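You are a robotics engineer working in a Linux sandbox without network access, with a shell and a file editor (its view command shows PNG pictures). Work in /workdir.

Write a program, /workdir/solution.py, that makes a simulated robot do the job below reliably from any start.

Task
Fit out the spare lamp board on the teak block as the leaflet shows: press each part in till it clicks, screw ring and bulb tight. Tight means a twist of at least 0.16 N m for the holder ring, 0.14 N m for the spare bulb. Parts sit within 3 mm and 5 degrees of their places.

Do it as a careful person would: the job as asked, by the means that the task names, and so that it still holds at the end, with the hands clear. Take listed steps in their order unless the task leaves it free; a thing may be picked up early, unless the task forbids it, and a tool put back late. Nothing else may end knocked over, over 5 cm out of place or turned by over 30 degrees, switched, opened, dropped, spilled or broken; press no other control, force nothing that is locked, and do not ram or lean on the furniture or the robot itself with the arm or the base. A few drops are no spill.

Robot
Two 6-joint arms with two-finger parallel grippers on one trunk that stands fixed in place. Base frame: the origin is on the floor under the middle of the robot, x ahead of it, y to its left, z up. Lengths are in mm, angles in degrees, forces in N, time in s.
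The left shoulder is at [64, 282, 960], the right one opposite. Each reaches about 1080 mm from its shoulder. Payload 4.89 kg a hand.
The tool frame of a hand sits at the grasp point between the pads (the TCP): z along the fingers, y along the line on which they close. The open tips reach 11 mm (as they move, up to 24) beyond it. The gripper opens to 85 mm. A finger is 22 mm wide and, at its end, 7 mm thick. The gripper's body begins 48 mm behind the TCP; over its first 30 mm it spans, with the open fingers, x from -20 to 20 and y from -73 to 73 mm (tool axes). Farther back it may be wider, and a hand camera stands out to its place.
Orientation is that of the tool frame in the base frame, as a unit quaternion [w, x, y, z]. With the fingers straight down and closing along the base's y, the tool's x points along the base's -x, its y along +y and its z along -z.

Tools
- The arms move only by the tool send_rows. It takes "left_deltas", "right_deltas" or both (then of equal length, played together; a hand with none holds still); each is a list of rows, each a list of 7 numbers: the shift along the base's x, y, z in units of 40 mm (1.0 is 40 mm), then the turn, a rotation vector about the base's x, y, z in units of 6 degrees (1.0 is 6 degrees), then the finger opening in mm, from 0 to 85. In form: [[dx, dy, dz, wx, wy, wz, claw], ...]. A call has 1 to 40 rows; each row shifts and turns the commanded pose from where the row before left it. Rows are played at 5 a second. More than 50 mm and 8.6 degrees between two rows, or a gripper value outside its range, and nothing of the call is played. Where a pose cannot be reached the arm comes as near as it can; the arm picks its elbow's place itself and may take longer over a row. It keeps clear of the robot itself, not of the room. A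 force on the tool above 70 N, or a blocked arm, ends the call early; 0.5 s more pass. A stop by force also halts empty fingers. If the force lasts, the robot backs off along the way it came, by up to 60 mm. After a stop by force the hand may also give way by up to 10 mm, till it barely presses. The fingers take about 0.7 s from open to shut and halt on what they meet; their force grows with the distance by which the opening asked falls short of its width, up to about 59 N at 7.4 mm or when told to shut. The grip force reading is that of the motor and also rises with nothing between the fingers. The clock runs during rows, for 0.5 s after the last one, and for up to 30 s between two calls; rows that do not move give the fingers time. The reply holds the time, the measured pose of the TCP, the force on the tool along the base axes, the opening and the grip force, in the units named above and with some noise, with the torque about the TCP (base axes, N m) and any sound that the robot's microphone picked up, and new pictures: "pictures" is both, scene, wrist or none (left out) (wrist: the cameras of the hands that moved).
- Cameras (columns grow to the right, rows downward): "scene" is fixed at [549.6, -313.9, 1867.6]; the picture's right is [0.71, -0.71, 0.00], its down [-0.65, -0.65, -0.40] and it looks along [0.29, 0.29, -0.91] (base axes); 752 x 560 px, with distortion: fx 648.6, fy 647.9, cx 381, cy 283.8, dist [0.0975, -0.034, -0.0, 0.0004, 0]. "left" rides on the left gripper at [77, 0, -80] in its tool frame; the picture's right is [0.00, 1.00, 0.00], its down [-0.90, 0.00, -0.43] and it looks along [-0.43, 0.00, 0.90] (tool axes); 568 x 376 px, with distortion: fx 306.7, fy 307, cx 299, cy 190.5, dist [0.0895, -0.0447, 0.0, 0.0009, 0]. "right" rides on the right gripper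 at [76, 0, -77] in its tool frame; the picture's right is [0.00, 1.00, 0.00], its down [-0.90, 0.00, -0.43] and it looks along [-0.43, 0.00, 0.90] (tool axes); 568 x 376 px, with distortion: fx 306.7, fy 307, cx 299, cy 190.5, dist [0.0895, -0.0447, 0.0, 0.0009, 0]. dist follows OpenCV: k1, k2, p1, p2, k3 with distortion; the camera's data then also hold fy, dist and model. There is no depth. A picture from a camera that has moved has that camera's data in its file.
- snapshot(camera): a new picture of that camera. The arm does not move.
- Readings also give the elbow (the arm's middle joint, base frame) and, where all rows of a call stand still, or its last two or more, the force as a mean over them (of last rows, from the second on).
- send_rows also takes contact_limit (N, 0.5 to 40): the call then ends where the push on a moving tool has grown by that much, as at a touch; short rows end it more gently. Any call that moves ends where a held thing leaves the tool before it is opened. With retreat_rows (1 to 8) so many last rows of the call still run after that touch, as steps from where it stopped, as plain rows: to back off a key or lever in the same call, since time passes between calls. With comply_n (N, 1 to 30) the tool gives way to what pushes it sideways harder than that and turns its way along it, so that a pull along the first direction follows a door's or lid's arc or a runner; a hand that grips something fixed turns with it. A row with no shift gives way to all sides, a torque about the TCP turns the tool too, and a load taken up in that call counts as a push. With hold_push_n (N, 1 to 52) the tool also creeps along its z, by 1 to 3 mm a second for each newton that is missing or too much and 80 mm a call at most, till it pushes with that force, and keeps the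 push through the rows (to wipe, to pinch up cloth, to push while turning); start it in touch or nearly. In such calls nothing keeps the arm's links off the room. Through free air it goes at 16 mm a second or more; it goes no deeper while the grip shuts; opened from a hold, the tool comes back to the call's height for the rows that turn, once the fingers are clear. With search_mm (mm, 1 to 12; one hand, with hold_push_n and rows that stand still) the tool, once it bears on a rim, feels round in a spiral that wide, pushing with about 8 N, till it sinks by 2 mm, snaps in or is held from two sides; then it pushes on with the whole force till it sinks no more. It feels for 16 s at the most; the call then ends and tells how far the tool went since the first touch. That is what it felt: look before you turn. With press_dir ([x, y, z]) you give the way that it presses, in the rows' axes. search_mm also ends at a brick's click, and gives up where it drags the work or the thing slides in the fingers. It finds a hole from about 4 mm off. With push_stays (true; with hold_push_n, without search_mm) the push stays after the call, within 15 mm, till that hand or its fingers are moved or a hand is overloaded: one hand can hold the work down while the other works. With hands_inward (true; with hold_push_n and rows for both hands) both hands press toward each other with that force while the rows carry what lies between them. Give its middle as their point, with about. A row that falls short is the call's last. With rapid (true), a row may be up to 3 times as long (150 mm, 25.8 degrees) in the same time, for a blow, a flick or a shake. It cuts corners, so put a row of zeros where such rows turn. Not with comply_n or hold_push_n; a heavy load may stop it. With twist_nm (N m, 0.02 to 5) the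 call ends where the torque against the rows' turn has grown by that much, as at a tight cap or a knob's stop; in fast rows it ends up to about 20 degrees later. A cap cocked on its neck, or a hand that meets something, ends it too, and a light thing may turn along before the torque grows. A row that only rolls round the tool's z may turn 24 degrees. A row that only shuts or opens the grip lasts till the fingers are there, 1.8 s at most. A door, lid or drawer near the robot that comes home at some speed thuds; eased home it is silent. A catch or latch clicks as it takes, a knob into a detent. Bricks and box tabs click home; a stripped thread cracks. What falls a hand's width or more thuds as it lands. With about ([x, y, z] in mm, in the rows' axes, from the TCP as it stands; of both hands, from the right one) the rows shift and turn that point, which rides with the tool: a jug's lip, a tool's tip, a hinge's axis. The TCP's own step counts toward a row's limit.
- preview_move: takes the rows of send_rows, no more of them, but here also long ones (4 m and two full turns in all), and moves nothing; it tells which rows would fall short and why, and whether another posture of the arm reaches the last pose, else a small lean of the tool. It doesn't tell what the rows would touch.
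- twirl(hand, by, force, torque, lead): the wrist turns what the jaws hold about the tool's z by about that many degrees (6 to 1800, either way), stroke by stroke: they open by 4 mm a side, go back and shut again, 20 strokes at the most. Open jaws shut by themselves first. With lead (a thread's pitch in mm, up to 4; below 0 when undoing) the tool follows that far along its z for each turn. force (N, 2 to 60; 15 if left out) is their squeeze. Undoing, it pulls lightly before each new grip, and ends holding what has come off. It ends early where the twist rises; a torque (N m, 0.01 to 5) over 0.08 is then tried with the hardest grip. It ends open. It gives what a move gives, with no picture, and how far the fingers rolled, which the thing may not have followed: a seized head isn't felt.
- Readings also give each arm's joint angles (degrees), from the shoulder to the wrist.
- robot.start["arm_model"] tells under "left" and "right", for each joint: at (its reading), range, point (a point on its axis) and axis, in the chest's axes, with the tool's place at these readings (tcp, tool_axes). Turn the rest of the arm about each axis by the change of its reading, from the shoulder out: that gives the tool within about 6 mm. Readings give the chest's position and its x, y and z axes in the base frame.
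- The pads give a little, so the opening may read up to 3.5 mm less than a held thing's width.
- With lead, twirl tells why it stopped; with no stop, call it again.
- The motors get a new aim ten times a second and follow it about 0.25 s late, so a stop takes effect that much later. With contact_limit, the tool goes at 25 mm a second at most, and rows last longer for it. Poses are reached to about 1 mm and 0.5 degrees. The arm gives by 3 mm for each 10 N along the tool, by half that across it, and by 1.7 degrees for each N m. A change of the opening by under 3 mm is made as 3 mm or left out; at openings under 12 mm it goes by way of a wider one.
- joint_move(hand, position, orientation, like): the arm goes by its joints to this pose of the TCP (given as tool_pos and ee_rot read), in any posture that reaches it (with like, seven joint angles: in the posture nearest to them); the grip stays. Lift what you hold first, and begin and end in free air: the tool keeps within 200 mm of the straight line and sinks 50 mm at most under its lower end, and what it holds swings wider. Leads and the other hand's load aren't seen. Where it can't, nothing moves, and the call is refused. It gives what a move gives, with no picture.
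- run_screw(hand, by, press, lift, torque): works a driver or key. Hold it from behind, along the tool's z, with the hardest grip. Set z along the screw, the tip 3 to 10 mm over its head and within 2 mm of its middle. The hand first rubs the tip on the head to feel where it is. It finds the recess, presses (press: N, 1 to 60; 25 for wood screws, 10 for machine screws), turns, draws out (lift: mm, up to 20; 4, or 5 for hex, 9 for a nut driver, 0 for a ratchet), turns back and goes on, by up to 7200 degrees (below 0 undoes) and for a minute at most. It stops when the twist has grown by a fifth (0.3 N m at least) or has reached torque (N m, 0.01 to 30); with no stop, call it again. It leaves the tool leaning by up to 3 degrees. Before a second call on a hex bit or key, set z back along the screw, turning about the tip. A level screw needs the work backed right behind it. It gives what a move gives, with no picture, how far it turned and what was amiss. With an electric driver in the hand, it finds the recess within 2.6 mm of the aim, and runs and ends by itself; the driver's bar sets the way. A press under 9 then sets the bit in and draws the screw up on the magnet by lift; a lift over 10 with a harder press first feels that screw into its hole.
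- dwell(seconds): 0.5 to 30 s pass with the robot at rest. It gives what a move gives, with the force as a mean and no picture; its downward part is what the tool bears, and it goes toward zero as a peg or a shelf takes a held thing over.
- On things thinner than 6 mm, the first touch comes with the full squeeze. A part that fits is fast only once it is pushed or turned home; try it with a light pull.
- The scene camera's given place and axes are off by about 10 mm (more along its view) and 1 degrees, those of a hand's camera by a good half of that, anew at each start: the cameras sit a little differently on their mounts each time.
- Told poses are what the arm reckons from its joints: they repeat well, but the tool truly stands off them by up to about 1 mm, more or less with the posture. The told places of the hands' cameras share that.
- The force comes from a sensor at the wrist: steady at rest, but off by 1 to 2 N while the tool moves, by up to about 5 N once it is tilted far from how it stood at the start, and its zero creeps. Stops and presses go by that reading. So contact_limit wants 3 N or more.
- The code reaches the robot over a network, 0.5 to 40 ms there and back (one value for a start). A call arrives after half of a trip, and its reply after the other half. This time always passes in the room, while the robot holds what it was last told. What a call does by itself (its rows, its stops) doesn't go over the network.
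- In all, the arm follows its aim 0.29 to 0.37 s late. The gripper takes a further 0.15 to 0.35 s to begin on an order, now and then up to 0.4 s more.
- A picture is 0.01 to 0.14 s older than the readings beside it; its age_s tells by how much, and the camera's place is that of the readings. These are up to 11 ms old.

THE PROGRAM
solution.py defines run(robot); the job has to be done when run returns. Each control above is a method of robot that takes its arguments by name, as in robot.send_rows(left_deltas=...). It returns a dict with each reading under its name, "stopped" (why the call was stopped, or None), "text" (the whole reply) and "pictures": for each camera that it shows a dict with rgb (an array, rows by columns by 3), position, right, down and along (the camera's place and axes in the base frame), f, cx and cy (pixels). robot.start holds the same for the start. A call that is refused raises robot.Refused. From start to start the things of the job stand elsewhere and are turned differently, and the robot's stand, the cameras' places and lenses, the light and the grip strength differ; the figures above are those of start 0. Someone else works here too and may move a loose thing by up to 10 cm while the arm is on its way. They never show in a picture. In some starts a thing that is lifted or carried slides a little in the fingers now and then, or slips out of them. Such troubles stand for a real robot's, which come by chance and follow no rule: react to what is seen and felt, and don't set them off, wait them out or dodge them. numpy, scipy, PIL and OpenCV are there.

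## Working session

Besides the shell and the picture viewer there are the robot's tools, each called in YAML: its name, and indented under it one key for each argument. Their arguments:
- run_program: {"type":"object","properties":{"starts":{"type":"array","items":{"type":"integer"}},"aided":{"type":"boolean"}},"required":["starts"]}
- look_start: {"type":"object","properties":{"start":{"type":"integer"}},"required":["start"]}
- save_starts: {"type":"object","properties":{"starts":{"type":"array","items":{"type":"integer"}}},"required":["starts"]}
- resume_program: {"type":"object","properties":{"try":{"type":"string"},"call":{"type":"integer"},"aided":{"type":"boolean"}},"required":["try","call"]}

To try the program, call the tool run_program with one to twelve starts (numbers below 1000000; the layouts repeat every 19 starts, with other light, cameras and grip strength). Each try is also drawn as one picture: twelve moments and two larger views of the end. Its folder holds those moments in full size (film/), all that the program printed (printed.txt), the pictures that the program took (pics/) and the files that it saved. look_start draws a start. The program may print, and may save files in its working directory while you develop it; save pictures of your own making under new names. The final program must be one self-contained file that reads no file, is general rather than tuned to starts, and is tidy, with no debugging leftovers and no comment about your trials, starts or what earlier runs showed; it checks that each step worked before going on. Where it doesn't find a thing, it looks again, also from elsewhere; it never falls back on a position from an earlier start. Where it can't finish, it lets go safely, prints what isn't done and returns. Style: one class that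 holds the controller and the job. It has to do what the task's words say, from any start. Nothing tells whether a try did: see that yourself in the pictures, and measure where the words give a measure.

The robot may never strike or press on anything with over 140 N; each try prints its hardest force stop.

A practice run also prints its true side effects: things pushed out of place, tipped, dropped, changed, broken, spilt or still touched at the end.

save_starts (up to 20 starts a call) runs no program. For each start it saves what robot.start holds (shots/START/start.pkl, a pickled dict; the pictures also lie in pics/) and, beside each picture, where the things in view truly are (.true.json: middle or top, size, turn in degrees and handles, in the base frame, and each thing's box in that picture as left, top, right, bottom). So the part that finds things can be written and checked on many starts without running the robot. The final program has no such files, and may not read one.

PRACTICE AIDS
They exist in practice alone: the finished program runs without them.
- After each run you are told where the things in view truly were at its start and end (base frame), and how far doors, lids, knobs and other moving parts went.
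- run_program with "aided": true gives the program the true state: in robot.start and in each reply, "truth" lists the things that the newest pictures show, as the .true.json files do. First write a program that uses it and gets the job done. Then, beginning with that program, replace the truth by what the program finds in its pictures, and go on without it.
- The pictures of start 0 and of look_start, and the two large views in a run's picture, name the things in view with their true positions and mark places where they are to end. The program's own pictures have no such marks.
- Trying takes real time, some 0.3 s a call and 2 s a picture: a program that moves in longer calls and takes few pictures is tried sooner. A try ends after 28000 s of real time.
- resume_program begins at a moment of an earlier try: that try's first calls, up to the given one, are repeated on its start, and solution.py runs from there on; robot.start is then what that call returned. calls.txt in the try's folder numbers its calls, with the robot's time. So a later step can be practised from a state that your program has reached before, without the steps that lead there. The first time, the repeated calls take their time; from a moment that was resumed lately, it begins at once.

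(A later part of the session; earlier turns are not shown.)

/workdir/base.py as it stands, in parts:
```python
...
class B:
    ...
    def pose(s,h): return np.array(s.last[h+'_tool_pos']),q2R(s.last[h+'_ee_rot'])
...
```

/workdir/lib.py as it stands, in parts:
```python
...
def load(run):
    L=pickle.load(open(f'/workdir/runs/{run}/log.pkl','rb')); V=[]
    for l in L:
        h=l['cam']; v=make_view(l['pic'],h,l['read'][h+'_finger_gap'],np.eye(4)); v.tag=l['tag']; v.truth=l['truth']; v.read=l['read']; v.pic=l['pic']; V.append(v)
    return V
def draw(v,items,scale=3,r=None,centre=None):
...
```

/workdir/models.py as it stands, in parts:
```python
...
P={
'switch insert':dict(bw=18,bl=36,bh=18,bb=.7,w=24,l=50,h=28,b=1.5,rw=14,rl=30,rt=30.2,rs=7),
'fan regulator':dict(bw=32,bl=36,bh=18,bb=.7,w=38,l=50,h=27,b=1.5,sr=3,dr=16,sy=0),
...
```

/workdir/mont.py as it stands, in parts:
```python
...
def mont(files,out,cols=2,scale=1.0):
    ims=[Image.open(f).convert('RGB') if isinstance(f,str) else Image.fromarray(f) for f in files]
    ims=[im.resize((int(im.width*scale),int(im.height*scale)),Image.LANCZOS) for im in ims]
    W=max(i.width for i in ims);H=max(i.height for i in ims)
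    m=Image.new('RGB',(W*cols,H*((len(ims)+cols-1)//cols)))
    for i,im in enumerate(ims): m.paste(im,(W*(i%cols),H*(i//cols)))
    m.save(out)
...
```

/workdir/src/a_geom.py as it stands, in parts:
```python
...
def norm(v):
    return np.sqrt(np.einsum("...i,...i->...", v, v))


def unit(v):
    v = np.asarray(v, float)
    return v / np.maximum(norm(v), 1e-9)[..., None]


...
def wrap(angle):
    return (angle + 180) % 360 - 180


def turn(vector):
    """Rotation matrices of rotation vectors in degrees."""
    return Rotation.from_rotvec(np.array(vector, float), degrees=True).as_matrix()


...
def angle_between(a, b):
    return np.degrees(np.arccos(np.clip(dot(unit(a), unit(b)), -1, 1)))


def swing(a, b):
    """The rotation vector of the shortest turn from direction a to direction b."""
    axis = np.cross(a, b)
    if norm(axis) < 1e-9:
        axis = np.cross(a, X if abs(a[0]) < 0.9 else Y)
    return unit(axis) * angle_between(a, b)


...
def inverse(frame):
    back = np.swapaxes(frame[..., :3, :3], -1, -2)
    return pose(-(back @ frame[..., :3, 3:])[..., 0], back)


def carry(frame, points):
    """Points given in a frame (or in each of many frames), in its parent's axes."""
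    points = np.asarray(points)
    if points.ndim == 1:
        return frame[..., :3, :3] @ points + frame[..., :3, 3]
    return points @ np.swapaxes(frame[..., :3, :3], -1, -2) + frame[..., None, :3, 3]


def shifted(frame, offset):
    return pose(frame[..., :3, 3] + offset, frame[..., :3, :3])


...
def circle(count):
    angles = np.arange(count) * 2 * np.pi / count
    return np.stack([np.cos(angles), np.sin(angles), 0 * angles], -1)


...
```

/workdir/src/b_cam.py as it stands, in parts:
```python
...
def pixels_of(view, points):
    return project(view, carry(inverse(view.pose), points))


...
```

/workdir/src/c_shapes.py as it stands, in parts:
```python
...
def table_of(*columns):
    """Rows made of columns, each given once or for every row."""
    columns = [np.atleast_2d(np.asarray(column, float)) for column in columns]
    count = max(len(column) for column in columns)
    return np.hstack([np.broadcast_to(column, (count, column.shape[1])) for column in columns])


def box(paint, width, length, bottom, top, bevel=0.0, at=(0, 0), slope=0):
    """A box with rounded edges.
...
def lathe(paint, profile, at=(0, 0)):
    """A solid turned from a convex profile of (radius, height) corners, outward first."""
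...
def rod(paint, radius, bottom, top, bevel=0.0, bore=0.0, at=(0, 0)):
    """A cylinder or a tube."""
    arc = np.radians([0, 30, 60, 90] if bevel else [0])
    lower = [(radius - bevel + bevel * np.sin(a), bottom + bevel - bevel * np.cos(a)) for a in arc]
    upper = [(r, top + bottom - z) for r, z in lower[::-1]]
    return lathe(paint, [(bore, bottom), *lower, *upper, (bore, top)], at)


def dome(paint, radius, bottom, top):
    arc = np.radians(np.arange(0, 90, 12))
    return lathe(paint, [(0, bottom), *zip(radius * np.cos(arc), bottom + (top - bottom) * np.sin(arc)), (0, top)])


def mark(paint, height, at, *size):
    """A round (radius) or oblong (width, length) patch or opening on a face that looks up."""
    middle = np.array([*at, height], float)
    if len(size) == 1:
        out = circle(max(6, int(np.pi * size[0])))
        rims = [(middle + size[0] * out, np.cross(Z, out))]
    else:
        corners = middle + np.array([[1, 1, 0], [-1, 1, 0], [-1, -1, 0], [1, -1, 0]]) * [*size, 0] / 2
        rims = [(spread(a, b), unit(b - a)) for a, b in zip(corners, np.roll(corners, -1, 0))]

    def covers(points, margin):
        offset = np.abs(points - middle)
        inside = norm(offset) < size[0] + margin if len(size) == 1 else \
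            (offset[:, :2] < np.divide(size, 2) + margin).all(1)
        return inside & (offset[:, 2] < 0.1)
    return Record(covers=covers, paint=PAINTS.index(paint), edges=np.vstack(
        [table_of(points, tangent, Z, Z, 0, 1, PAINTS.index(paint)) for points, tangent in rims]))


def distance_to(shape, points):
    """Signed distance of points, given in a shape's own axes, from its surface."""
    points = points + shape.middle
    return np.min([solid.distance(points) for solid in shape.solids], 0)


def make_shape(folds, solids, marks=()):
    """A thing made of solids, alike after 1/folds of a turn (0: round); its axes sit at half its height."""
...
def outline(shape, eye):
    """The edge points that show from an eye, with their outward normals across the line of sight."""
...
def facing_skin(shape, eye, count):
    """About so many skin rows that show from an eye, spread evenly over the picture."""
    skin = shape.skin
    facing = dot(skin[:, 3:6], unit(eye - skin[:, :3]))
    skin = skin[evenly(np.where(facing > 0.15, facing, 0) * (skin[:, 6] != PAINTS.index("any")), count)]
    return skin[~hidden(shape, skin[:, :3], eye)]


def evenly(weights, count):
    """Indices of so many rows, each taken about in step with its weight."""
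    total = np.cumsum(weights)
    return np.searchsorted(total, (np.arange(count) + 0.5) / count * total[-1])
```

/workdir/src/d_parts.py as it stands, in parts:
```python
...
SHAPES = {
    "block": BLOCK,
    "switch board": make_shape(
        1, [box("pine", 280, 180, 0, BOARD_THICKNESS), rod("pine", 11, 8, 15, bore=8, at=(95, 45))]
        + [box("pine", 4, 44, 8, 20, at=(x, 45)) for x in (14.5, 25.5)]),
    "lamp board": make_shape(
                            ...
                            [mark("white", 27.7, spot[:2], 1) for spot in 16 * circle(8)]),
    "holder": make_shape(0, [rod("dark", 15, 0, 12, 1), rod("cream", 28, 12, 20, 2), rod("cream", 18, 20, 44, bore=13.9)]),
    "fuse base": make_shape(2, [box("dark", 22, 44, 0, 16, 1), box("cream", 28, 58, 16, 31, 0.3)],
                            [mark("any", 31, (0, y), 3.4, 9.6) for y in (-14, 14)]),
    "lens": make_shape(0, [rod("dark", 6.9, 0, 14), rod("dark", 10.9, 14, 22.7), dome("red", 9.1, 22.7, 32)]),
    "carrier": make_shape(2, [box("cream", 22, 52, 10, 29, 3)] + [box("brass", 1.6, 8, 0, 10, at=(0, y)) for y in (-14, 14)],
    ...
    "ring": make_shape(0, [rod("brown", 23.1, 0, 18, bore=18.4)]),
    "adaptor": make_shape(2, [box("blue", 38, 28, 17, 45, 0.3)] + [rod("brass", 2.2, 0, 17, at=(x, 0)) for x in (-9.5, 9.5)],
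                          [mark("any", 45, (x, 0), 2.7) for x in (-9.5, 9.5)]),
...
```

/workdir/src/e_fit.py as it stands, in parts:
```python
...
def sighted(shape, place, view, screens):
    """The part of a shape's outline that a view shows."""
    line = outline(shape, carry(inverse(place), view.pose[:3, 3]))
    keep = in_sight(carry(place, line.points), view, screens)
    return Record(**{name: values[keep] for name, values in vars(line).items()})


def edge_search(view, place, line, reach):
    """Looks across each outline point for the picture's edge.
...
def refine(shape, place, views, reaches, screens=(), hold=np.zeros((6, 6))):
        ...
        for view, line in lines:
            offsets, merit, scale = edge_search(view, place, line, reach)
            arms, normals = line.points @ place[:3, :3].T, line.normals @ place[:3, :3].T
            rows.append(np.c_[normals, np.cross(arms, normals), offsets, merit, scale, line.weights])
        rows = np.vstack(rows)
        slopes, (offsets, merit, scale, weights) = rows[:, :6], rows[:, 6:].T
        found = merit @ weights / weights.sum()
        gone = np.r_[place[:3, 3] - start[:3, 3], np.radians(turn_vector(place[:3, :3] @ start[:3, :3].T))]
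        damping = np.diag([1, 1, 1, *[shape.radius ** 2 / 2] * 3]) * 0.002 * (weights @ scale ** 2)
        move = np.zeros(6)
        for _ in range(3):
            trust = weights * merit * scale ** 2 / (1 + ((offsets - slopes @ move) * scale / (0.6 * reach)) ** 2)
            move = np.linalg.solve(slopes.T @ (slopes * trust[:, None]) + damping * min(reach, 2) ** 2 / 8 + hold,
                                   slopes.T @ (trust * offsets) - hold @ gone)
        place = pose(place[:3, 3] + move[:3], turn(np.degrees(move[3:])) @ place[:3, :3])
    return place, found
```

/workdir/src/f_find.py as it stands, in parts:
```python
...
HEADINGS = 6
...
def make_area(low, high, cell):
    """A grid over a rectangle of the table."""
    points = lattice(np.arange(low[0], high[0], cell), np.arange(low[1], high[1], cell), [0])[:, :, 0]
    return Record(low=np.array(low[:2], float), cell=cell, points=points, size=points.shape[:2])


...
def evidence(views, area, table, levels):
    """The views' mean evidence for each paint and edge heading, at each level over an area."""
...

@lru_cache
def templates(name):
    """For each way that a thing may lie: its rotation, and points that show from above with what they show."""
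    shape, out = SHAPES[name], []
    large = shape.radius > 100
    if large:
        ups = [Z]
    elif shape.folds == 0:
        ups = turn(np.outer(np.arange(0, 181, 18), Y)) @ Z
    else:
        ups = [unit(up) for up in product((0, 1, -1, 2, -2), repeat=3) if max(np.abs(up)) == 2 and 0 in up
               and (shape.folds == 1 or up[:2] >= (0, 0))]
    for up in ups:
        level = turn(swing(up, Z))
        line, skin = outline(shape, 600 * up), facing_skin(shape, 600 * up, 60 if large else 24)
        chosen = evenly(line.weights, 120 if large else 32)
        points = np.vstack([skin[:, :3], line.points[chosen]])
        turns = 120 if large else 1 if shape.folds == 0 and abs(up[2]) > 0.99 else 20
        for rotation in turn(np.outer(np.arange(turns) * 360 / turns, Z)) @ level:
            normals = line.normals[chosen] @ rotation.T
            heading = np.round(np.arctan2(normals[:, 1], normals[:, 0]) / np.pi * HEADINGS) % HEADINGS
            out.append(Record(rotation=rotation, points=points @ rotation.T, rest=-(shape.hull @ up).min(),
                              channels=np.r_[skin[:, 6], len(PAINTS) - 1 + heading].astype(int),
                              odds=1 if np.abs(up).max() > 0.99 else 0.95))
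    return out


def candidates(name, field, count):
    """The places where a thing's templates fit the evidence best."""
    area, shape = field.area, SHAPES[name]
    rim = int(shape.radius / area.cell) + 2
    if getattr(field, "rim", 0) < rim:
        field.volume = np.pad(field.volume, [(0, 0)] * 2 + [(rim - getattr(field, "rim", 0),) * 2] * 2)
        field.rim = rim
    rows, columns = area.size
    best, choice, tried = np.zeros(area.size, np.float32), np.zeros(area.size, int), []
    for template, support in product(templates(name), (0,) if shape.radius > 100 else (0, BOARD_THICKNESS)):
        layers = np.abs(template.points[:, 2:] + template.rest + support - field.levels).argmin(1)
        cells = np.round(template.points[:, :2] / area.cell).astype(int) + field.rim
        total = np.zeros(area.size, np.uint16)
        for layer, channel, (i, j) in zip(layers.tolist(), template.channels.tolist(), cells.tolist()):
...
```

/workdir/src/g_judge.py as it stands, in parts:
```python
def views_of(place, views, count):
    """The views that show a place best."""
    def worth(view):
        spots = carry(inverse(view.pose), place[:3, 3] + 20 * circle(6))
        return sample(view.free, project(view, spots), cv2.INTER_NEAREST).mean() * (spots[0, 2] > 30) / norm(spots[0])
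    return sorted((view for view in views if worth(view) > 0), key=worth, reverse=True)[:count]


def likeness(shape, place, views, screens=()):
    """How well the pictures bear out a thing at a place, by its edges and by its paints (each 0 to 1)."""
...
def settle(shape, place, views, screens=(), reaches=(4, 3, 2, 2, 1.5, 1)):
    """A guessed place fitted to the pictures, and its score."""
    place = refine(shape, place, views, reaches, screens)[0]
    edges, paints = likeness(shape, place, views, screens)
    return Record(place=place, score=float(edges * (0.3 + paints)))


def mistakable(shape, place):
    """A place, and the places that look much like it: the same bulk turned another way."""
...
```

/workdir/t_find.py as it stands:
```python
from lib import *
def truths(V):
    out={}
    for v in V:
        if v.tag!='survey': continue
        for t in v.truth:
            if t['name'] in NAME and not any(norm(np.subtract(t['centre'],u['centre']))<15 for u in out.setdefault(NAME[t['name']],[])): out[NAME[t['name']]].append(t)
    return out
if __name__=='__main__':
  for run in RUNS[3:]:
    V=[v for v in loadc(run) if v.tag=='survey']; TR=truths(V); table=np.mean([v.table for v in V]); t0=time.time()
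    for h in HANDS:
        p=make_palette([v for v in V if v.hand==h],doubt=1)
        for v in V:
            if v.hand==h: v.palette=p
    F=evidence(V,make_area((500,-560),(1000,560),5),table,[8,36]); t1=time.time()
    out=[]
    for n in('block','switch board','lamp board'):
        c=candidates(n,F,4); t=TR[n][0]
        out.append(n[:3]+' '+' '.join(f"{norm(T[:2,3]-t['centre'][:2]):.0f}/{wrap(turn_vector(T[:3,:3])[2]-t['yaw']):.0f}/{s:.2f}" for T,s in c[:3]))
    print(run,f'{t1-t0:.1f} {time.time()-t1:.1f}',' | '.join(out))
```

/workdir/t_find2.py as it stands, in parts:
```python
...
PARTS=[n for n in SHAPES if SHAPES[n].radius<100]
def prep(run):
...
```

View /workdir/v/a.png

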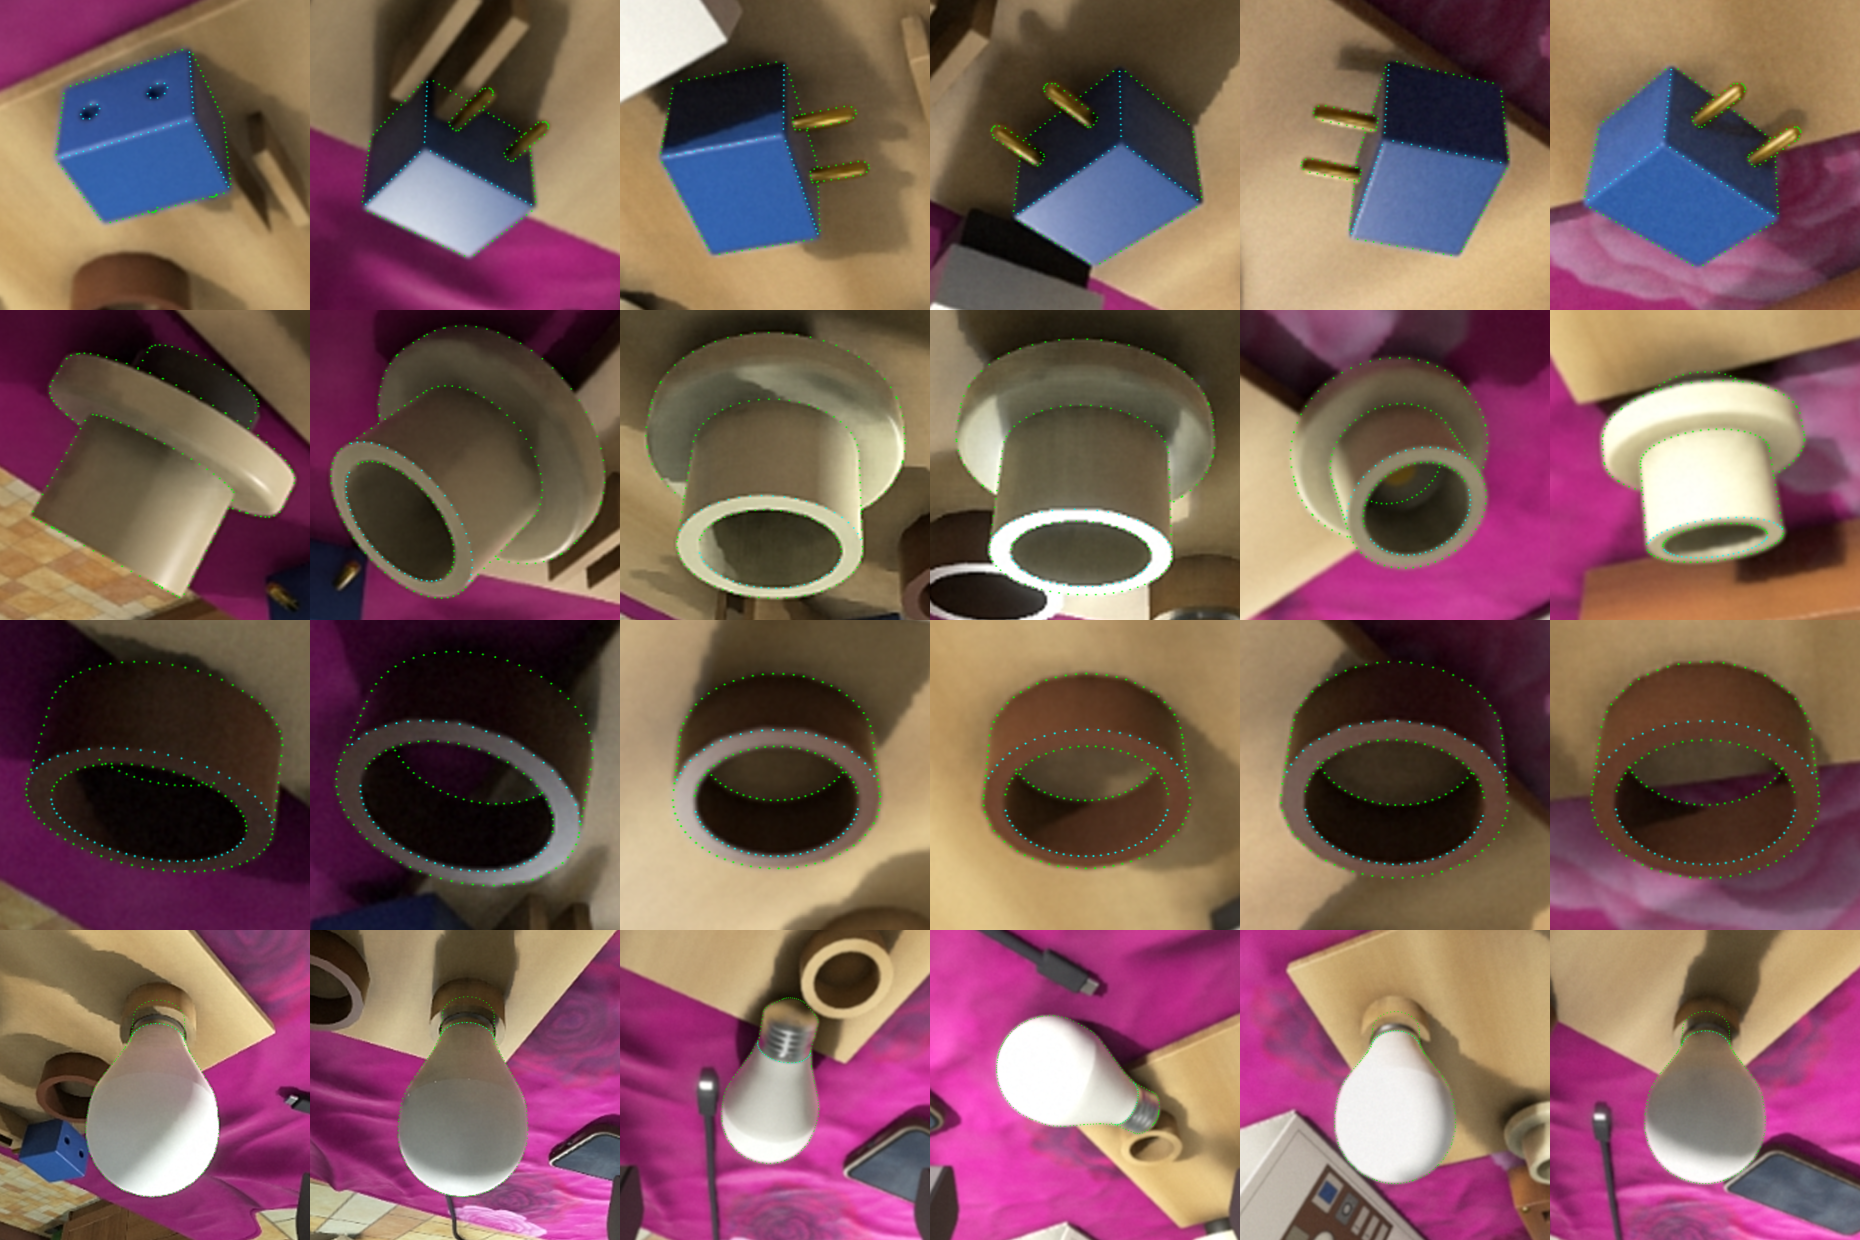

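```bash
cd /workdir; python3 - <<'E'
s=open('src/d_parts.py').read()
a=s.index('    "adaptor": make_shape')
s=s[:a]+'''    "adaptor": make_shape(2, [box("blue", 38, 28, 15.2, 45, 1.3)] + [
        lathe("brass", [(0, 0), (1, 0.2), (1.9, 1.6), (1.9, 15.2), (0, 15.2)], at=(x, 0)) for x in (-9.5, 9.5)],
        [mark("any", 45, (x, 0), 2.7) for x in (-9.5, 9.5)]),
    "bulb": make_shape(0, [
        lathe("any", [(0, 0), (6.5, 0), (13.1, 6.5), (13.1, 23.5), (0, 23.5)]),
        lathe("white", [(0, 23.5), (12.9, 23.5), (24.5, 55), (26.9, 63), *arch(27.2, 72.5, 100)])]),
}
'''
s=s.replace('rod("dark", 15, 0, 12, 1), rod("cream", 28, 12, 20, 2)','rod("dark", 13.8, 0, 11), rod("cream", 28, 11, 20, 2)')
s=s.replace('dome("red", 9.1, 22.7, 32)','lathe("red", [(0, 22.7), *arch(9.1, 22.7, 32)])')
open('src/d_parts.py','w').write(s)
s=open('src/c_shapes.py').read()
a=s.index('def dome'); b=s.index('def mark')
s=s[:a]+'''def arch(radius, bottom, top):
    """The profile of a dome."""
    arc = np.radians(np.arange(0, 90, 12))
    return [*zip(radius * np.cos(arc), bottom + (top - bottom) * np.sin(arc)), (0, top)]


'''+s[b:]
open('src/c_shapes.py','w').write(s)
E
cat >> src/g_judge.py <<'E'


def overlap(one, here, other, there):
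    """How deep two things reach into each other."""
    if norm(here[:3, 3] - there[:3, 3]) > one.radius + other.radius:
        return 0.0
    between = inverse(there) @ here
    return -min(distance_to(other, carry(between, one.points[::3])).min(),
                distance_to(one, carry(inverse(between), other.points[::3])).min(), 0)


def best_reading(shape, place, views, screens):
    """The best fit among a place and its look-alikes, and by how much it beats the next one."""
    fits = sorted((settle(shape, other, views, screens) for other in mistakable(shape, place)),
                  key=lambda fit: -fit.score)
    return fits[0]


def discover(kinds, views, area, table, known):
    """Finds a thing of each listed kind in an area, clear of the known ones: a list of (kind, fit)."""
    field = evidence(views, area, table, LEVELS)
    waiting = {kind: [place for place, _ in candidates(kind, field, 60)] for kind in set(kinds)}
    kinds, known, offers, found = list(kinds), list(known), [], []

    def free(kind, place, depth):
        return all(overlap(SHAPES[kind], place, *thing) < depth for thing in known)

    for least, count in ((0.5, 3), (0.42, 5), (0.33, 8)):
        for kind in set(kinds):
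            tried = 0
            while waiting[kind] and tried < count + 2 * kinds.count(kind):
                place = waiting[kind].pop(0)
                if free(kind, place, 8):
                    tried += 1
                    offers.append((kind, settle(SHAPES[kind], place, views_of(place, views, 5))))
        offers.sort(key=lambda offer: -offer[1].score)
        for kind, fit in offers:
            if kind in kinds and fit.score > least - 0.08 and free(kind, fit.place, 8):
                fit = best_reading(SHAPES[kind], fit.place, views_of(fit.place, views, 5), ())
                if fit.score > least and free(kind, fit.place, 5):
                    kinds.remove(kind)
                    known.append((SHAPES[kind], fit.place))
                    found.append((kind, fit))
    return found
E
cat > t_find3.py <<'E'
from t_find2 import *
for run in RUNS:
    A,V,table,big=prep(run); TR=truths(V); t0=time.time()
    found=discover(PARTS+['switch']*2,V,make_area((480,-600),(1010,640),2.5),table,[(SHAPES[n],T) for n,T in big.items()]); out=[]
    for n,f in found:
        T=f.place; t=min(TR[n],key=lambda t:norm(T[:3,3]-t['centre'])); d=norm(T[:3,3]-t['centre']); dt=angle_between(T[:3,2],Z)-t['tilt']
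        if n=='ring' and dt>90: dt=180-angle_between(T[:3,2],Z)-t['tilt']
        out.append(f"{n[:4]}{f.score:.2f}"+(f"(!d{d:.0f} t{dt:.0f})" if d>4 or abs(dt)>8 else ''))
    miss=PARTS+['switch']*2
    for n,f in found: miss.remove(n)
    print(run,' '.join(out),'MISSING' if miss else '',miss or '',f'{time.time()-t0:.0f}s')
E
python3 t_find3.py
```

```text
003_start10 carr0.81 fuse0.74 swit0.73 regu0.62 swit0.61 swit0.61 cap0.58 hold0.59 ring0.56 sock0.81 bulb0.54 adap0.56 lens0.41   13s
003_start3 swit0.66 cap0.64 fuse0.64 swit0.62 carr0.61 swit0.60 adap0.56 regu0.53 hold0.55 lens0.37 ring0.53 MISSING ['socket', 'bulb'] 11s
003_start6 sock0.75 swit0.70 cap0.70 fuse0.67 swit0.60 bulb0.54 hold0.51 swit0.70 lens0.50 carr0.47 regu0.44 adap0.44 MISSING ['ring'] 11s
004_start0 cap0.72 sock0.72 fuse0.71 swit0.71 swit0.68 regu0.60 ring0.58 swit0.54 bulb0.49 adap0.47 lens0.43 hold0.38 carr0.51   12s
004_start1 sock0.78 cap0.77 swit0.66 swit0.65 swit0.65 fuse0.64 carr0.55 adap0.53 lens0.51 hold0.42 ring0.40 MISSING ['regulator', 'bulb'] 15s
004_start11 sock0.84 fuse0.73 swit0.69 cap0.64 bulb0.63 swit0.62 regu0.61 carr0.60 swit0.64 ring0.53 adap0.53 hold0.52 lens0.43   12s
004_start12 sock0.77 fuse0.69 carr0.68 swit0.67 bulb0.61 cap0.59 regu0.57 swit0.57 swit0.59 adap0.51 hold0.49 lens0.46 MISSING ['ring'] 13s
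004_start15 sock0.79 cap0.74 swit0.66 carr0.65 bulb0.56 swit0.61 fuse0.56(!d5 t-16) ring0.55 swit0.64 adap0.51 regu0.53 lens0.40 hold0.39   12s
004_start2 sock0.71 fuse0.67 carr0.57 swit0.60 swit0.58 bulb0.56 swit0.63 regu0.51 ring0.50 cap0.50 hold0.49 adap0.46 lens0.39   12s
004_start7 sock0.86 fuse0.70 swit0.69 swit0.63 swit0.58 bulb0.58 adap0.56 cap0.55 regu0.55 ring0.54 carr0.60 lens0.40 MISSING ['holder'] 14s
004_start8 sock0.78 cap0.75 carr0.70 swit0.63 fuse0.64 swit0.63 swit0.54 regu0.55 adap0.53 hold0.49 ring0.46 lens0.42 MISSING ['bulb'] 12s
```

```bash
cd /workdir; cat > t_dbg.py <<'E'
from t_find2 import *
I=pickle.load(open('init.pkl','rb')); FULL={v:k for k,v in NAME.items()}; ims=[]
for run,n in (('003_start3','socket'),('003_start6','ring'),('004_start1','regulator'),('004_start12','ring'),('004_start7','holder'),('004_start8','bulb'),('004_start15','fuse base')):
    A,V,table,big=prep(run); t=truths(V)[n][0]; c=np.array(t['centre'])
    d=[d for d in I[FULL[n]] if d['run']==run]
    T=d[0]['T'] if d else pose(c); vs=views_of(T,V,5); f=settle(SHAPES[n],T,vs)
    F=evidence(V,make_area((480,-600),(1010,640),2.5),table,LEVELS); C=candidates(n,F,300)
    print(run,n,t['tilt'],len(vs),round(f.score,2),likeness(SHAPES[n],f.place,vs),f.place[:3,3]-c,'top',round(C[0][1],2),[(i,round(float(s),2),(P[:3,3]-c).round(),round(angle_between(P[:3,2],f.place[:3,2]))) for i,(P,s) in enumerate(C) if norm(P[:3,3]-c)<22][:3])
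    ims+=[cv2.resize(draw(v,[(SHAPES[n],f.place)],4,45),(200,200),interpolation=cv2.INTER_AREA) for v in (vs*4)[:3]]
mont([ims[3*i+j] for j in range(3) for i in range(7)],'v/a.png',7,1)
E
python3 t_dbg.py
```

```text
003_start3 socket 21 5 0.85 [0.69 0.94] [ 0.03 -0.42 -0.29] top 0.7 [(0, 0.7, array([-0.,  2., -8.]), 21)]
003_start6 ring 14 4 0.41 [0.42 0.7 ] [-0.15 -0.18  1.42] top 0.54 [(0, 0.54, array([ 1., -0., -6.]), 166)]
004_start1 regulator 25 5 0.54 [0.46 0.87] [-0.35 -0.01 -1.2 ] top 0.53 [(0, 0.53, array([-2.,  0., -5.]), 25)]
004_start12 ring 0 5 0.49 [0.49 0.69] [-0.65 -0.72  0.42] top 0.54 [(0, 0.54, array([  2.,  -1., -10.]), 180)]
004_start7 holder 0 5 0.41 [0.44 0.63] [-0.18  0.07  0.07] top 0.5 [(0, 0.5, array([-4.,  0., -1.]), 180)]
004_start8 bulb 0 5 0.49 [0.46 0.76] [-0.7   0.17  0.9 ] top 0.51 [(0, 0.51, array([  2.,   0., -10.]), 2)]
004_start15 fuse base 78 5 0.59 [0.5  0.86] [ 0.8  -0.47 -0.69] top 0.56 [(0, 0.56, array([2., 0., 1.]), 15), (3, 0.44, array([12.,  5., -1.]), 167)]
```

View /workdir/v/a.png

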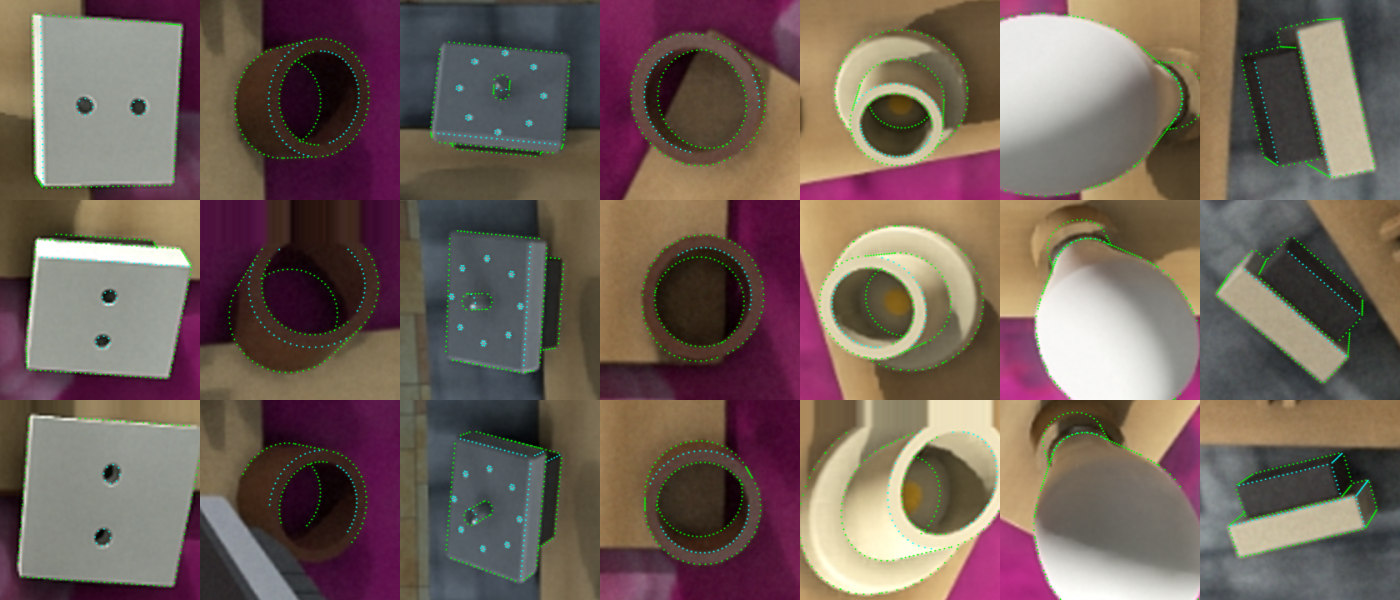

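```bash
cd /workdir; python3 - <<'E'
s=open('src/g_judge.py').read()
a=s.index('def best_reading')
s=s[:a]+'''def best_reading(shape, place, views, screens=()):
    """The best fit near a place, trying it also lifted, leant and turned like its look-alikes."""
    def best(places):
        return max((settle(shape, guess, views, screens) for guess in places), key=lambda fit: fit.score)

    def jolted(start):
        return [pose(start[:3, 3] + lift * Z, turn(lean) @ start[:3, :3])
                for lift, lean in [(0, 0 * Z), (7, 0 * Z), (-7, 0 * Z), *zip([2] * 4, 20 * circle(4))]]
    fit = best(jolted(place))
    other = best(mistakable(shape, fit.place))
    if angle_between(other.place[:3, 2], fit.place[:3, 2]) > 45:
        other = best(jolted(other.place))
    return other


def discover(kinds, views, area, table, known):
    """Finds a thing of each listed kind in an area, clear of the known ones: a list of (kind, fit)."""
    field = evidence(views, area, table, LEVELS)
    waiting = {kind: [place for place, _ in candidates(kind, field, 60)] for kind in set(kinds)}
    kinds, known, offers, found = list(kinds), list(known), [], []

    def free(kind, place, depth):
        return all(overlap(SHAPES[kind], place, *thing) < depth for thing in known)

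    for least, count in ((0.5, 0), (0.42, 2), (0.33, 4)):
        for kind in set(kinds):
            waiting[kind] = [place for place in waiting[kind] if free(kind, place, 8)]
            for _ in range(min(count + kinds.count(kind), len(waiting[kind]))):
                place = waiting[kind].pop(0)
                offers.append((kind, best_reading(SHAPES[kind], place, views_of(place, views, 4))))
        for kind, fit in sorted(offers, key=lambda offer: -offer[1].score):
            if kind in kinds and fit.score > least and free(kind, fit.place, 5):
                kinds.remove(kind)
                known.append((SHAPES[kind], fit.place))
                found.append((kind, fit))
    return found
'''
open('src/g_judge.py','w').write(s)
E
python3 t_find3.py
```

```text
003_start10 sock0.82 swit0.75 fuse0.74 regu0.62 swit0.61 swit0.61 hold0.60 cap0.58 adap0.56 ring0.55 bulb0.55 carr0.81 lens0.44   16s
003_start3 sock0.88 swit0.66 swit0.64 cap0.64 fuse0.63 carr0.63 swit0.62 adap0.56 hold0.55 ring0.53 regu0.52 bulb0.46(!d16 t44) lens0.36   17s
003_start6 sock0.79 swit0.70 cap0.69 fuse0.68 swit0.60 bulb0.53 hold0.53 carr0.51 swit0.70 lens0.50 adap0.44 regu0.44 ring0.41   17s
004_start0 sock0.73 swit0.73 fuse0.71 cap0.71 swit0.70 ring0.58 swit0.52 carr0.52 regu0.59 bulb0.49 adap0.49 lens0.42 hold0.39   20s
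004_start1 sock0.81 cap0.81 swit0.67 fuse0.67 swit0.66 regu0.53 adap0.52 lens0.52 swit0.68 carr0.56 hold0.41 ring0.37 MISSING ['bulb'] 22s
004_start11 sock0.86 fuse0.76 swit0.69 cap0.64 swit0.64 bulb0.63 swit0.61 carr0.60 ring0.55 adap0.52 hold0.51 regu0.62 lens0.43   13s
004_start12 sock0.80 swit0.70 fuse0.69 bulb0.63 cap0.62 regu0.57 swit0.57 adap0.56 swit0.70 carr0.69 ring0.50 lens0.47 hold0.46   15s
004_start15 sock0.80 cap0.74 swit0.66 carr0.63 swit0.63 fuse0.60(!d5 t-16) bulb0.59 regu0.55 ring0.53 adap0.51 swit0.66 lens0.42 hold0.38   18s
004_start2 sock0.78 fuse0.67 swit0.63 swit0.61 bulb0.59 carr0.58 swit0.58 hold0.51 cap0.50 regu0.49 ring0.49 adap0.49 lens0.43   17s
004_start7 sock0.89 fuse0.70 swit0.70 swit0.65 bulb0.60 adap0.60 swit0.58 ring0.52 carr0.61 regu0.56 cap0.55 lens0.42 MISSING ['holder'] 20s
004_start8 sock0.82 cap0.74 carr0.70 fuse0.66 swit0.65 swit0.64 swit0.57 adap0.53 regu0.54 hold0.48 ring0.45 lens0.42 MISSING ['bulb'] 21s
```

```bash
cd /workdir; python3 - <<'E'
s=open('src/f_find.py').read()
a=s.index('@lru_cache\ndef templates')
s=s[:a]+'''@lru_cache
def templates(kind):
    """For each way that a thing may lie: its rotations, and points that show from above with what they show."""
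    shape, out = SHAPES[kind], []
    large = shape.radius > 100
    if large:
        ups = [Z]
    elif shape.folds == 0:
        ups = turn(np.outer(np.arange(0, 181, 18), Y)) @ Z
    else:
        ups = [unit(up) for up in product((0, 1, -1, 2, -2), repeat=3) if max(np.abs(up)) == 2 and 0 in up
               and (shape.folds == 1 or up[:2] >= (0, 0))]
    for up in ups:
        line, skin = outline(shape, 600 * up), facing_skin(shape, 600 * up, 60 if large else 24)
        chosen = evenly(line.weights, 120 if large else 32)
        turns = 120 if large else 1 if shape.folds == 0 and abs(up[2]) > 0.99 else 20
        frames = pose(-(shape.hull @ up).min() * Z,
                      turn(np.outer(np.arange(turns) * 360 / turns, Z)) @ turn(swing(up, Z)))
        normals = line.normals[chosen] @ np.swapaxes(frames[:, :3, :3], 1, 2)
        headings = np.round(np.arctan2(normals[..., 1], normals[..., 0]) / np.pi * HEADINGS) % HEADINGS
        out.append(Record(frames=frames, points=carry(frames, np.vstack([skin[:, :3], line.points[chosen]])),
                          channels=table_of(skin[:, 6], len(PAINTS) - 1 + headings).astype(int)))
    return out


def candidates(kind, field, count):
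    """The spots where a thing's templates fit the evidence best, each with its likeliest places."""
    area, shape = field.area, SHAPES[kind]
    rim = int(shape.radius / area.cell) + 2
    volume = np.pad(field.volume, [(0, 0), (0, 0), (rim, rim), (rim, rim)])
    rows, columns = area.size
    ways = list(product(templates(kind), (0,) if shape.radius > 100 else (0, BOARD_THICKNESS)))
    scores, turns = np.zeros((2, len(ways), rows, columns), np.uint8)
    for way, (template, support) in enumerate(ways):
        layers = np.abs(template.points[..., 2:] + support - field.levels).argmin(-1)
        cells = np.round(template.points[..., :2] / area.cell).astype(int) + rim
        totals = np.zeros((len(cells), rows, columns), np.uint16)
        for total, spots in zip(totals, np.dstack([layers, template.channels, cells]).tolist()):
            for layer, channel, i, j in spots:
                total += volume[layer, channel, i:i + rows, j:j + columns]
        scores[way], turns[way] = totals.max(0) / layers.shape[1], totals.argmax(0)
    best = scores.max(0).astype(np.float32) + scores.mean(0) / 256
    peaks = np.argwhere(best == ndimage.maximum_filter(best, 9))
    spots = []
    for peak in peaks[np.argsort(-best[tuple(peaks.T)])[:count]]:
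        low = np.maximum(peak - 4, 0)
        near = scores[:, low[0]:peak[0] + 5, low[1]:peak[1] + 5]
        places = []
        for way in np.argsort(-near.max((1, 2)).astype(int))[:8]:
            i, j = low + np.unravel_index(near[way].argmax(), near.shape[1:])
            template, support = ways[way]
            places.append(shifted(template.frames[turns[way, i, j]], area.points[i, j] + (field.table + support) * Z))
        spots.append(places)
    return spots
'''
open('src/f_find.py','w').write(s)
s=open('src/g_judge.py').read()
a=s.index('def best_reading'); b=s.index('def discover')
s=s[:a]+'''def best_reading(shape, places, views, screens=()):
    """The best fit from guessed places and from the look-alikes of the best of them."""
    def best(guesses):
        return max((settle(shape, guess, views, screens) for guess in guesses), key=lambda fit: fit.score)
    return best(mistakable(shape, best(places).place))


'''+s[b:]
s=s.replace('[place for place, _ in candidates(kind, field, 60)]','candidates(kind, field, 30)')
s=s.replace('[place for place in waiting[kind] if free(kind, place, 8)]','[places for places in waiting[kind] if free(kind, places[0], 8)]')
s=s.replace('''                place = waiting[kind].pop(0)
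                offers.append((kind, best_reading(SHAPES[kind], place, views_of(place, views, 4))))''','''                places = waiting[kind].pop(0)
                offers.append((kind, best_reading(SHAPES[kind], places, views_of(places[0], views, 5))))''')
open('src/g_judge.py','w').write(s)
s=open('src/d_parts.py').read()
s=s.replace('''rod("cream", 18, 20, 44, bore=13.9)]),''','''rod("cream", 18, 20, 44, bore=13.9)],
                         [mark("any", 20, (0, 0), 13.9)]),''')
open('src/d_parts.py','w').write(s)
E
python3 t_find3.py
```

```text
003_start10 sock0.81 carr0.81 fuse0.74 swit0.73 regu0.62 swit0.61 swit0.61 cap0.59 hold0.58 adap0.56 ring0.56 bulb0.54 lens0.41   16s
003_start3 sock0.85 swit0.66 cap0.64 fuse0.63 swit0.62 carr0.61 swit0.60 hold0.56 adap0.56 ring0.53 regu0.53 lens0.37 MISSING ['bulb'] 18s
003_start6 sock0.75 swit0.70 cap0.70 fuse0.67 swit0.60 hold0.54 bulb0.53 swit0.70 lens0.50 carr0.47 regu0.44 adap0.44 ring0.41   21s
004_start0 cap0.72 sock0.72 swit0.71 fuse0.71 swit0.68 ring0.58 swit0.54 carr0.51 regu0.60 bulb0.49 adap0.47 lens0.43 hold0.38   21s
004_start1 sock0.78 cap0.77 swit0.66 swit0.65 fuse0.64 regu0.54 adap0.53 swit0.66 carr0.55 lens0.51 hold0.41 ring0.40 MISSING ['bulb'] 26s
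004_start11 sock0.83 fuse0.73 swit0.69 cap0.64 swit0.64 bulb0.63 swit0.62 carr0.60 ring0.54 adap0.53 hold0.52 regu0.61 lens0.43   17s
004_start12 sock0.77 fuse0.69 carr0.68 swit0.67 bulb0.61 cap0.61 swit0.59 regu0.57 swit0.57 adap0.51 ring0.49 hold0.47 lens0.45   18s
004_start15 sock0.79 cap0.73 swit0.66 carr0.64 swit0.64 bulb0.62 swit0.62 fuse0.58 ring0.55 regu0.53 adap0.51 lens0.40 hold0.38   20s
004_start2 sock0.72 fuse0.67 swit0.63 carr0.61 swit0.60 swit0.58 bulb0.56 regu0.51 ring0.50 hold0.50 cap0.50 adap0.46 lens0.39   22s
004_start7 sock0.86 fuse0.70 swit0.69 swit0.63 swit0.59 bulb0.58 adap0.55 cap0.54 ring0.54 carr0.60 regu0.55 hold0.40 lens0.40   22s
004_start8 sock0.78 cap0.75 carr0.70 fuse0.64 swit0.63 swit0.63 swit0.54 adap0.53 regu0.55 hold0.48 ring0.46 lens0.42 MISSING ['bulb'] 21s
```

```bash
cd /workdir; cat > t_dbg.py <<'E'
from t_find2 import *
for run,n in (('003_start3','bulb'),('004_start1','bulb'),('004_start8','bulb')):
    A,V,table,big=prep(run); t=truths(V)[n][0]; c=np.array(t['centre'])
    F=evidence(V,make_area((480,-600),(1010,640),2.5),table,LEVELS); C=candidates(n,F,30)
    for i,P in enumerate(C):
        if norm(P[0][:2,3]-c[:2])<40:
            vs=views_of(P[0],V,5); print(run,i,[round(float(overlap(SHAPES[n],P[0],SHAPES[k],T)),1) for k,T in big.items()])
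            for p in P[:5]:
                f=settle(SHAPES[n],p,vs); print('   ',(p[:3,3]-c).round(),round(angle_between(p[:3,2],Z)),'->',(f.place[:3,3]-c).round(),round(angle_between(f.place[:3,2],Z)),round(f.score,2))
E
python3 t_dbg.py
```

```text
003_start3 0 [0.0, 0.0, 8.9]
    [-4. -2. -3.] 18 -> [-5. -0.  0.] 10 0.35
    [  0.  -2. -10.] 0 -> [-2. -2.  0.] 4 0.44
    [ 0. -2. -2.] 0 -> [-1. -1. -0.] 2 0.51
    [ -2.  -8. -11.] 18 -> [-2. -4. -1.] 10 0.31
    [-4.  5. -8.] 36 -> [-7.  7.  1.] 28 0.23
004_start1 2 [0.0, 0.0, 8.0]
    [ 0. -2. -9.] 0 -> [-1. -2.  2.] 4 0.4
    [-5.  2. -2.] 18 -> [-5.  2.  3.] 14 0.3
    [ -2.  -5. -10.] 18 -> [-4. -4.  2.] 15 0.27
    [-2.  0. -1.] 0 -> [-0. -1.  2.] 1 0.48
    [12. -2. -7.] 36 -> [14. -1. -7.] 40 0.08
004_start8 0 [0.0, 0.0, 8.0]
    [  2.   0. -10.] 0 -> [ 1.  1. -6.] 6 0.23
    [ -4.  -4. -10.] 18 -> [-4. -4. -2.] 15 0.12
    [-6.  0. -2.] 18 -> [-5.  1.  1.] 13 0.31
    [-4.  0. -2.] 0 -> [-2. -0.  1.] 6 0.39
    [12. -7. -7.] 36 -> [ 9. -3.  2.] 29 0.26
```

```bash
cd /workdir; python3 - <<'E'
s=open('src/g_judge.py').read()
s=s.replace('''            waiting[kind] = [places for places in waiting[kind] if free(kind, places[0], 8)]
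            for _ in range(min(count + kinds.count(kind), len(waiting[kind]))):
                places = waiting[kind].pop(0)
                offers.append((kind, best_reading(SHAPES[kind], places, views_of(places[0], views, 5))))''','''            left = count + kinds.count(kind)
            while left and waiting[kind]:
                places = [place for place in waiting[kind].pop(0) if free(kind, place, 7)][:6]
                if places:
                    left -= 1
                    offers.append((kind, best_reading(SHAPES[kind], places, views_of(places[0], views, 5))))''')
open('src/g_judge.py','w').write(s)
s=open('src/e_fit.py').read()
s=s.replace('* 0.002 * (weights','* 0.0005 * (weights')
open('src/e_fit.py','w').write(s)
E
python3 t_find3.py
```

```text
003_start10 sock0.81 carr0.81 fuse0.74 swit0.73 regu0.62 swit0.61 swit0.61 cap0.58 hold0.57 adap0.56 ring0.56 bulb0.54 lens0.41   14s
003_start3 sock0.85 swit0.66 cap0.64 fuse0.63 swit0.62 carr0.61 swit0.60 hold0.56 adap0.56 ring0.53 bulb0.51 regu0.53 lens0.37   14s
003_start6 sock0.75 swit0.70 cap0.70 fuse0.67 swit0.60 hold0.54 bulb0.54 swit0.70 lens0.50 carr0.47 regu0.44 adap0.44 ring0.41   18s
004_start0 swit0.73 cap0.72 sock0.72 fuse0.71 swit0.68 ring0.58 swit0.54 carr0.51 regu0.60 bulb0.49 adap0.47 lens0.43 hold0.38   19s
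004_start1 sock0.78 cap0.77 swit0.66 swit0.65 fuse0.64 regu0.54 adap0.53 swit0.66 carr0.55 lens0.51 bulb0.47 hold0.41 ring0.40   20s
004_start11 sock0.83 fuse0.73 swit0.69 cap0.64 swit0.64 bulb0.63 swit0.62 carr0.60 ring0.54 adap0.53 hold0.52 regu0.61 lens0.43   14s
004_start12 sock0.77 fuse0.69 carr0.68 swit0.67 bulb0.61 cap0.59 swit0.59 regu0.57 swit0.57 adap0.51 ring0.49 hold0.48 lens0.45   14s
004_start15 sock0.79 cap0.73 swit0.66 carr0.65 swit0.64 bulb0.62 swit0.61 fuse0.58 ring0.55 regu0.53 adap0.51 lens0.40 hold0.38   18s
004_start2 sock0.72 fuse0.67 swit0.63 swit0.60 carr0.60 swit0.58 bulb0.56 regu0.51 ring0.50 hold0.50 cap0.50 adap0.46 lens0.39   19s
004_start7 sock0.86 fuse0.70 swit0.69 swit0.63 swit0.59 bulb0.58 adap0.56 cap0.55 ring0.54 carr0.61 regu0.55 hold0.40 lens0.40   18s
004_start8 sock0.78 cap0.75 carr0.70 fuse0.64 swit0.63 swit0.63 swit0.54 adap0.53 regu0.55 hold0.49 ring0.46 lens0.42 MISSING ['bulb'] 20s
```

```bash
cd /workdir; cat > t_sw.py <<'E'
from t_find2 import *
S=SHAPES['switch']; OUT={}
def lean(T,vs):
    out=[]
    for v in vs:
        tot=[]
        for P in (T,T@pose(rotation=turn(180*Z))):
            ln=sighted(S,P,v,()); m=edge_search(v,P,ln,1.2)[1]; k=ln.points[:,2]+S.middle[2]>27.3
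            tot.append((m*ln.weights)[k].sum())
        out.append(tot[0]-tot[1])
    return np.array(out)
ims=[]
for run in RUNS:
    A,V,table,big=prep(run)
    found=discover(PARTS+['switch']*2,V,make_area((480,-600),(1010,640),2.5),table,[(SHAPES[n],T) for n,T in big.items()]); TR=truths(V)
    OUT[run]=dict(big=big,found=[(n,f.place) for n,f in found],table=table)
    for n,f in found:
        if n!='switch': continue
        T=f.place; t=min(TR[n],key=lambda t:norm(T[:3,3]-t['centre']))
        vs=[v for v in A if v.tag=='switch insert' and norm(pixels_of(v,T[:3,3])-[299,190])<60]
        s=f"{run} tilt{t['tilt']} xz{T[2,0]:.0f} dy{wrap(np.degrees(np.arctan2(T[1,1],T[0,1]))-t['yaw']):.0f} survey {lean(T,views_of(T,V,5)).round(1)}"
        if vs:
            T2=settle(S,T,vs).place; s+=f" close {lean(T2,vs).round(1)}"
            if t['tilt']==0: ims+=[cv2.resize(draw(v,[(S,T2)],5,55),(300,300),interpolation=cv2.INTER_AREA) for v in vs]
        print(s)
pickle.dump(OUT,open('found.pkl','wb'))
mont(ims,'v/a.png',6,1)
E
python3 t_sw.py
```

```text
003_start10 tilt0 xz-0 dy90 survey [-1.2  0.7  0.6  0.3  0.8] close [ 4.9  7.5 -2.8  7.7  6.8  6.1]
003_start10 tilt90 xz1 dy90 survey [ 5.9  7.1 -2.   0. ]
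003_start10 tilt90 xz1 dy69 survey [7.2 6.6 6.5 7.4]
003_start3 tilt90 xz1 dy90 survey [9.1 5.9 5.  6.  0. ]
003_start3 tilt90 xz1 dy90 survey [5.9 8.5 7.8 6.6]
003_start3 tilt90 xz1 dy81 survey [7.9 8.7 7.3 8.1 0.6]
003_start6 tilt90 xz1 dy90 survey [ 6.8  6.  10.   9.6]
003_start6 tilt90 xz1 dy90 survey [6.1 3.9 6.8]
003_start6 tilt90 xz1 dy90 survey [ 6.8  6.  10.   9.6]
004_start0 tilt90 xz1 dy90 survey [ 8.9  9.2  9.1  7.  10.4]
004_start0 tilt90 xz1 dy91 survey [7.1 7.2 6.7 7.  7.6] close [8.8 8.3]
004_start0 tilt90 xz1 dy87 survey [2.2 1.6 3.5 7.9 0. ] close [ 9.6 -0. ]
004_start1 tilt90 xz1 dy90 survey [7.  7.7 6.8 7.8 8.1]
004_start1 tilt90 xz1 dy90 survey [7.5 6.3 7.7 9.1 9.5] close [5.5 8.5]
004_start1 tilt90 xz1 dy90 survey [7.  7.7 6.8 7.8 8.1]
004_start11 tilt90 xz1 dy91 survey [8.6 7.9 6.2 8.6 8. ] close [ 0.7 10. ]
004_start11 tilt90 xz1 dy90 survey [5.6 6.  1.1 0. ]
004_start11 tilt90 xz1 dy91 survey [9.7 7.1 6.5 4.9 5.8] close [-0.3  9.1]
004_start12 tilt90 xz1 dy1 survey [5.  7.3 8.7 8.  7.2] close [9.5 8.9]
004_start12 tilt90 xz1 dy89 survey [6.  8.4 8.1 6.1 4.8] close [0.2 5.3]
004_start12 tilt90 xz1 dy90 survey [ 6.6  4.7  5.6 -1.7  1.8] close [10.8  0.6  0. ]
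004_start15 tilt98 xz1 dy-31 survey [7.  9.  7.2]
004_start15 tilt90 xz1 dy90 survey [9.5 9.4 7.7 3.3]
004_start15 tilt90 xz1 dy90 survey [7.1 7.8 7.6 6.3 6.4] close [2.4 4. ]
004_start2 tilt90 xz1 dy90 survey [6.8 8.8 8.1 6.7 8.6] close [8.8 0. ]
004_start2 tilt90 xz1 dy88 survey [5.1 1.  4.7 5.7 6.3] close [7.5 0.2]
004_start2 tilt90 xz1 dy90 survey [8.  6.9 7.1 9.9 5.7] close [6.3 5.2]
004_start7 tilt90 xz1 dy90 survey [7.6 8.5 7.9 7.6 8.4]
004_start7 tilt90 xz1 dy102 survey [6.9 5.  7.7 4.8 8.2] close [-1.  10.7]
004_start7 tilt90 xz1 dy90 survey [ 6.9 -1.1  0.   0. ]
004_start8 tilt82 xz1 dy145 survey [7.1 5.8 6.1 5.2 1.1] close [5.2 1.2]
004_start8 tilt90 xz1 dy90 survey [8.9 8.1 8.7 3.4 7.8] close [1.5 5.8]
004_start8 tilt90 xz1 dy90 survey [ 2.7  4.7  7.2  7.6 -1.6] close [10.3 -0.2]
```

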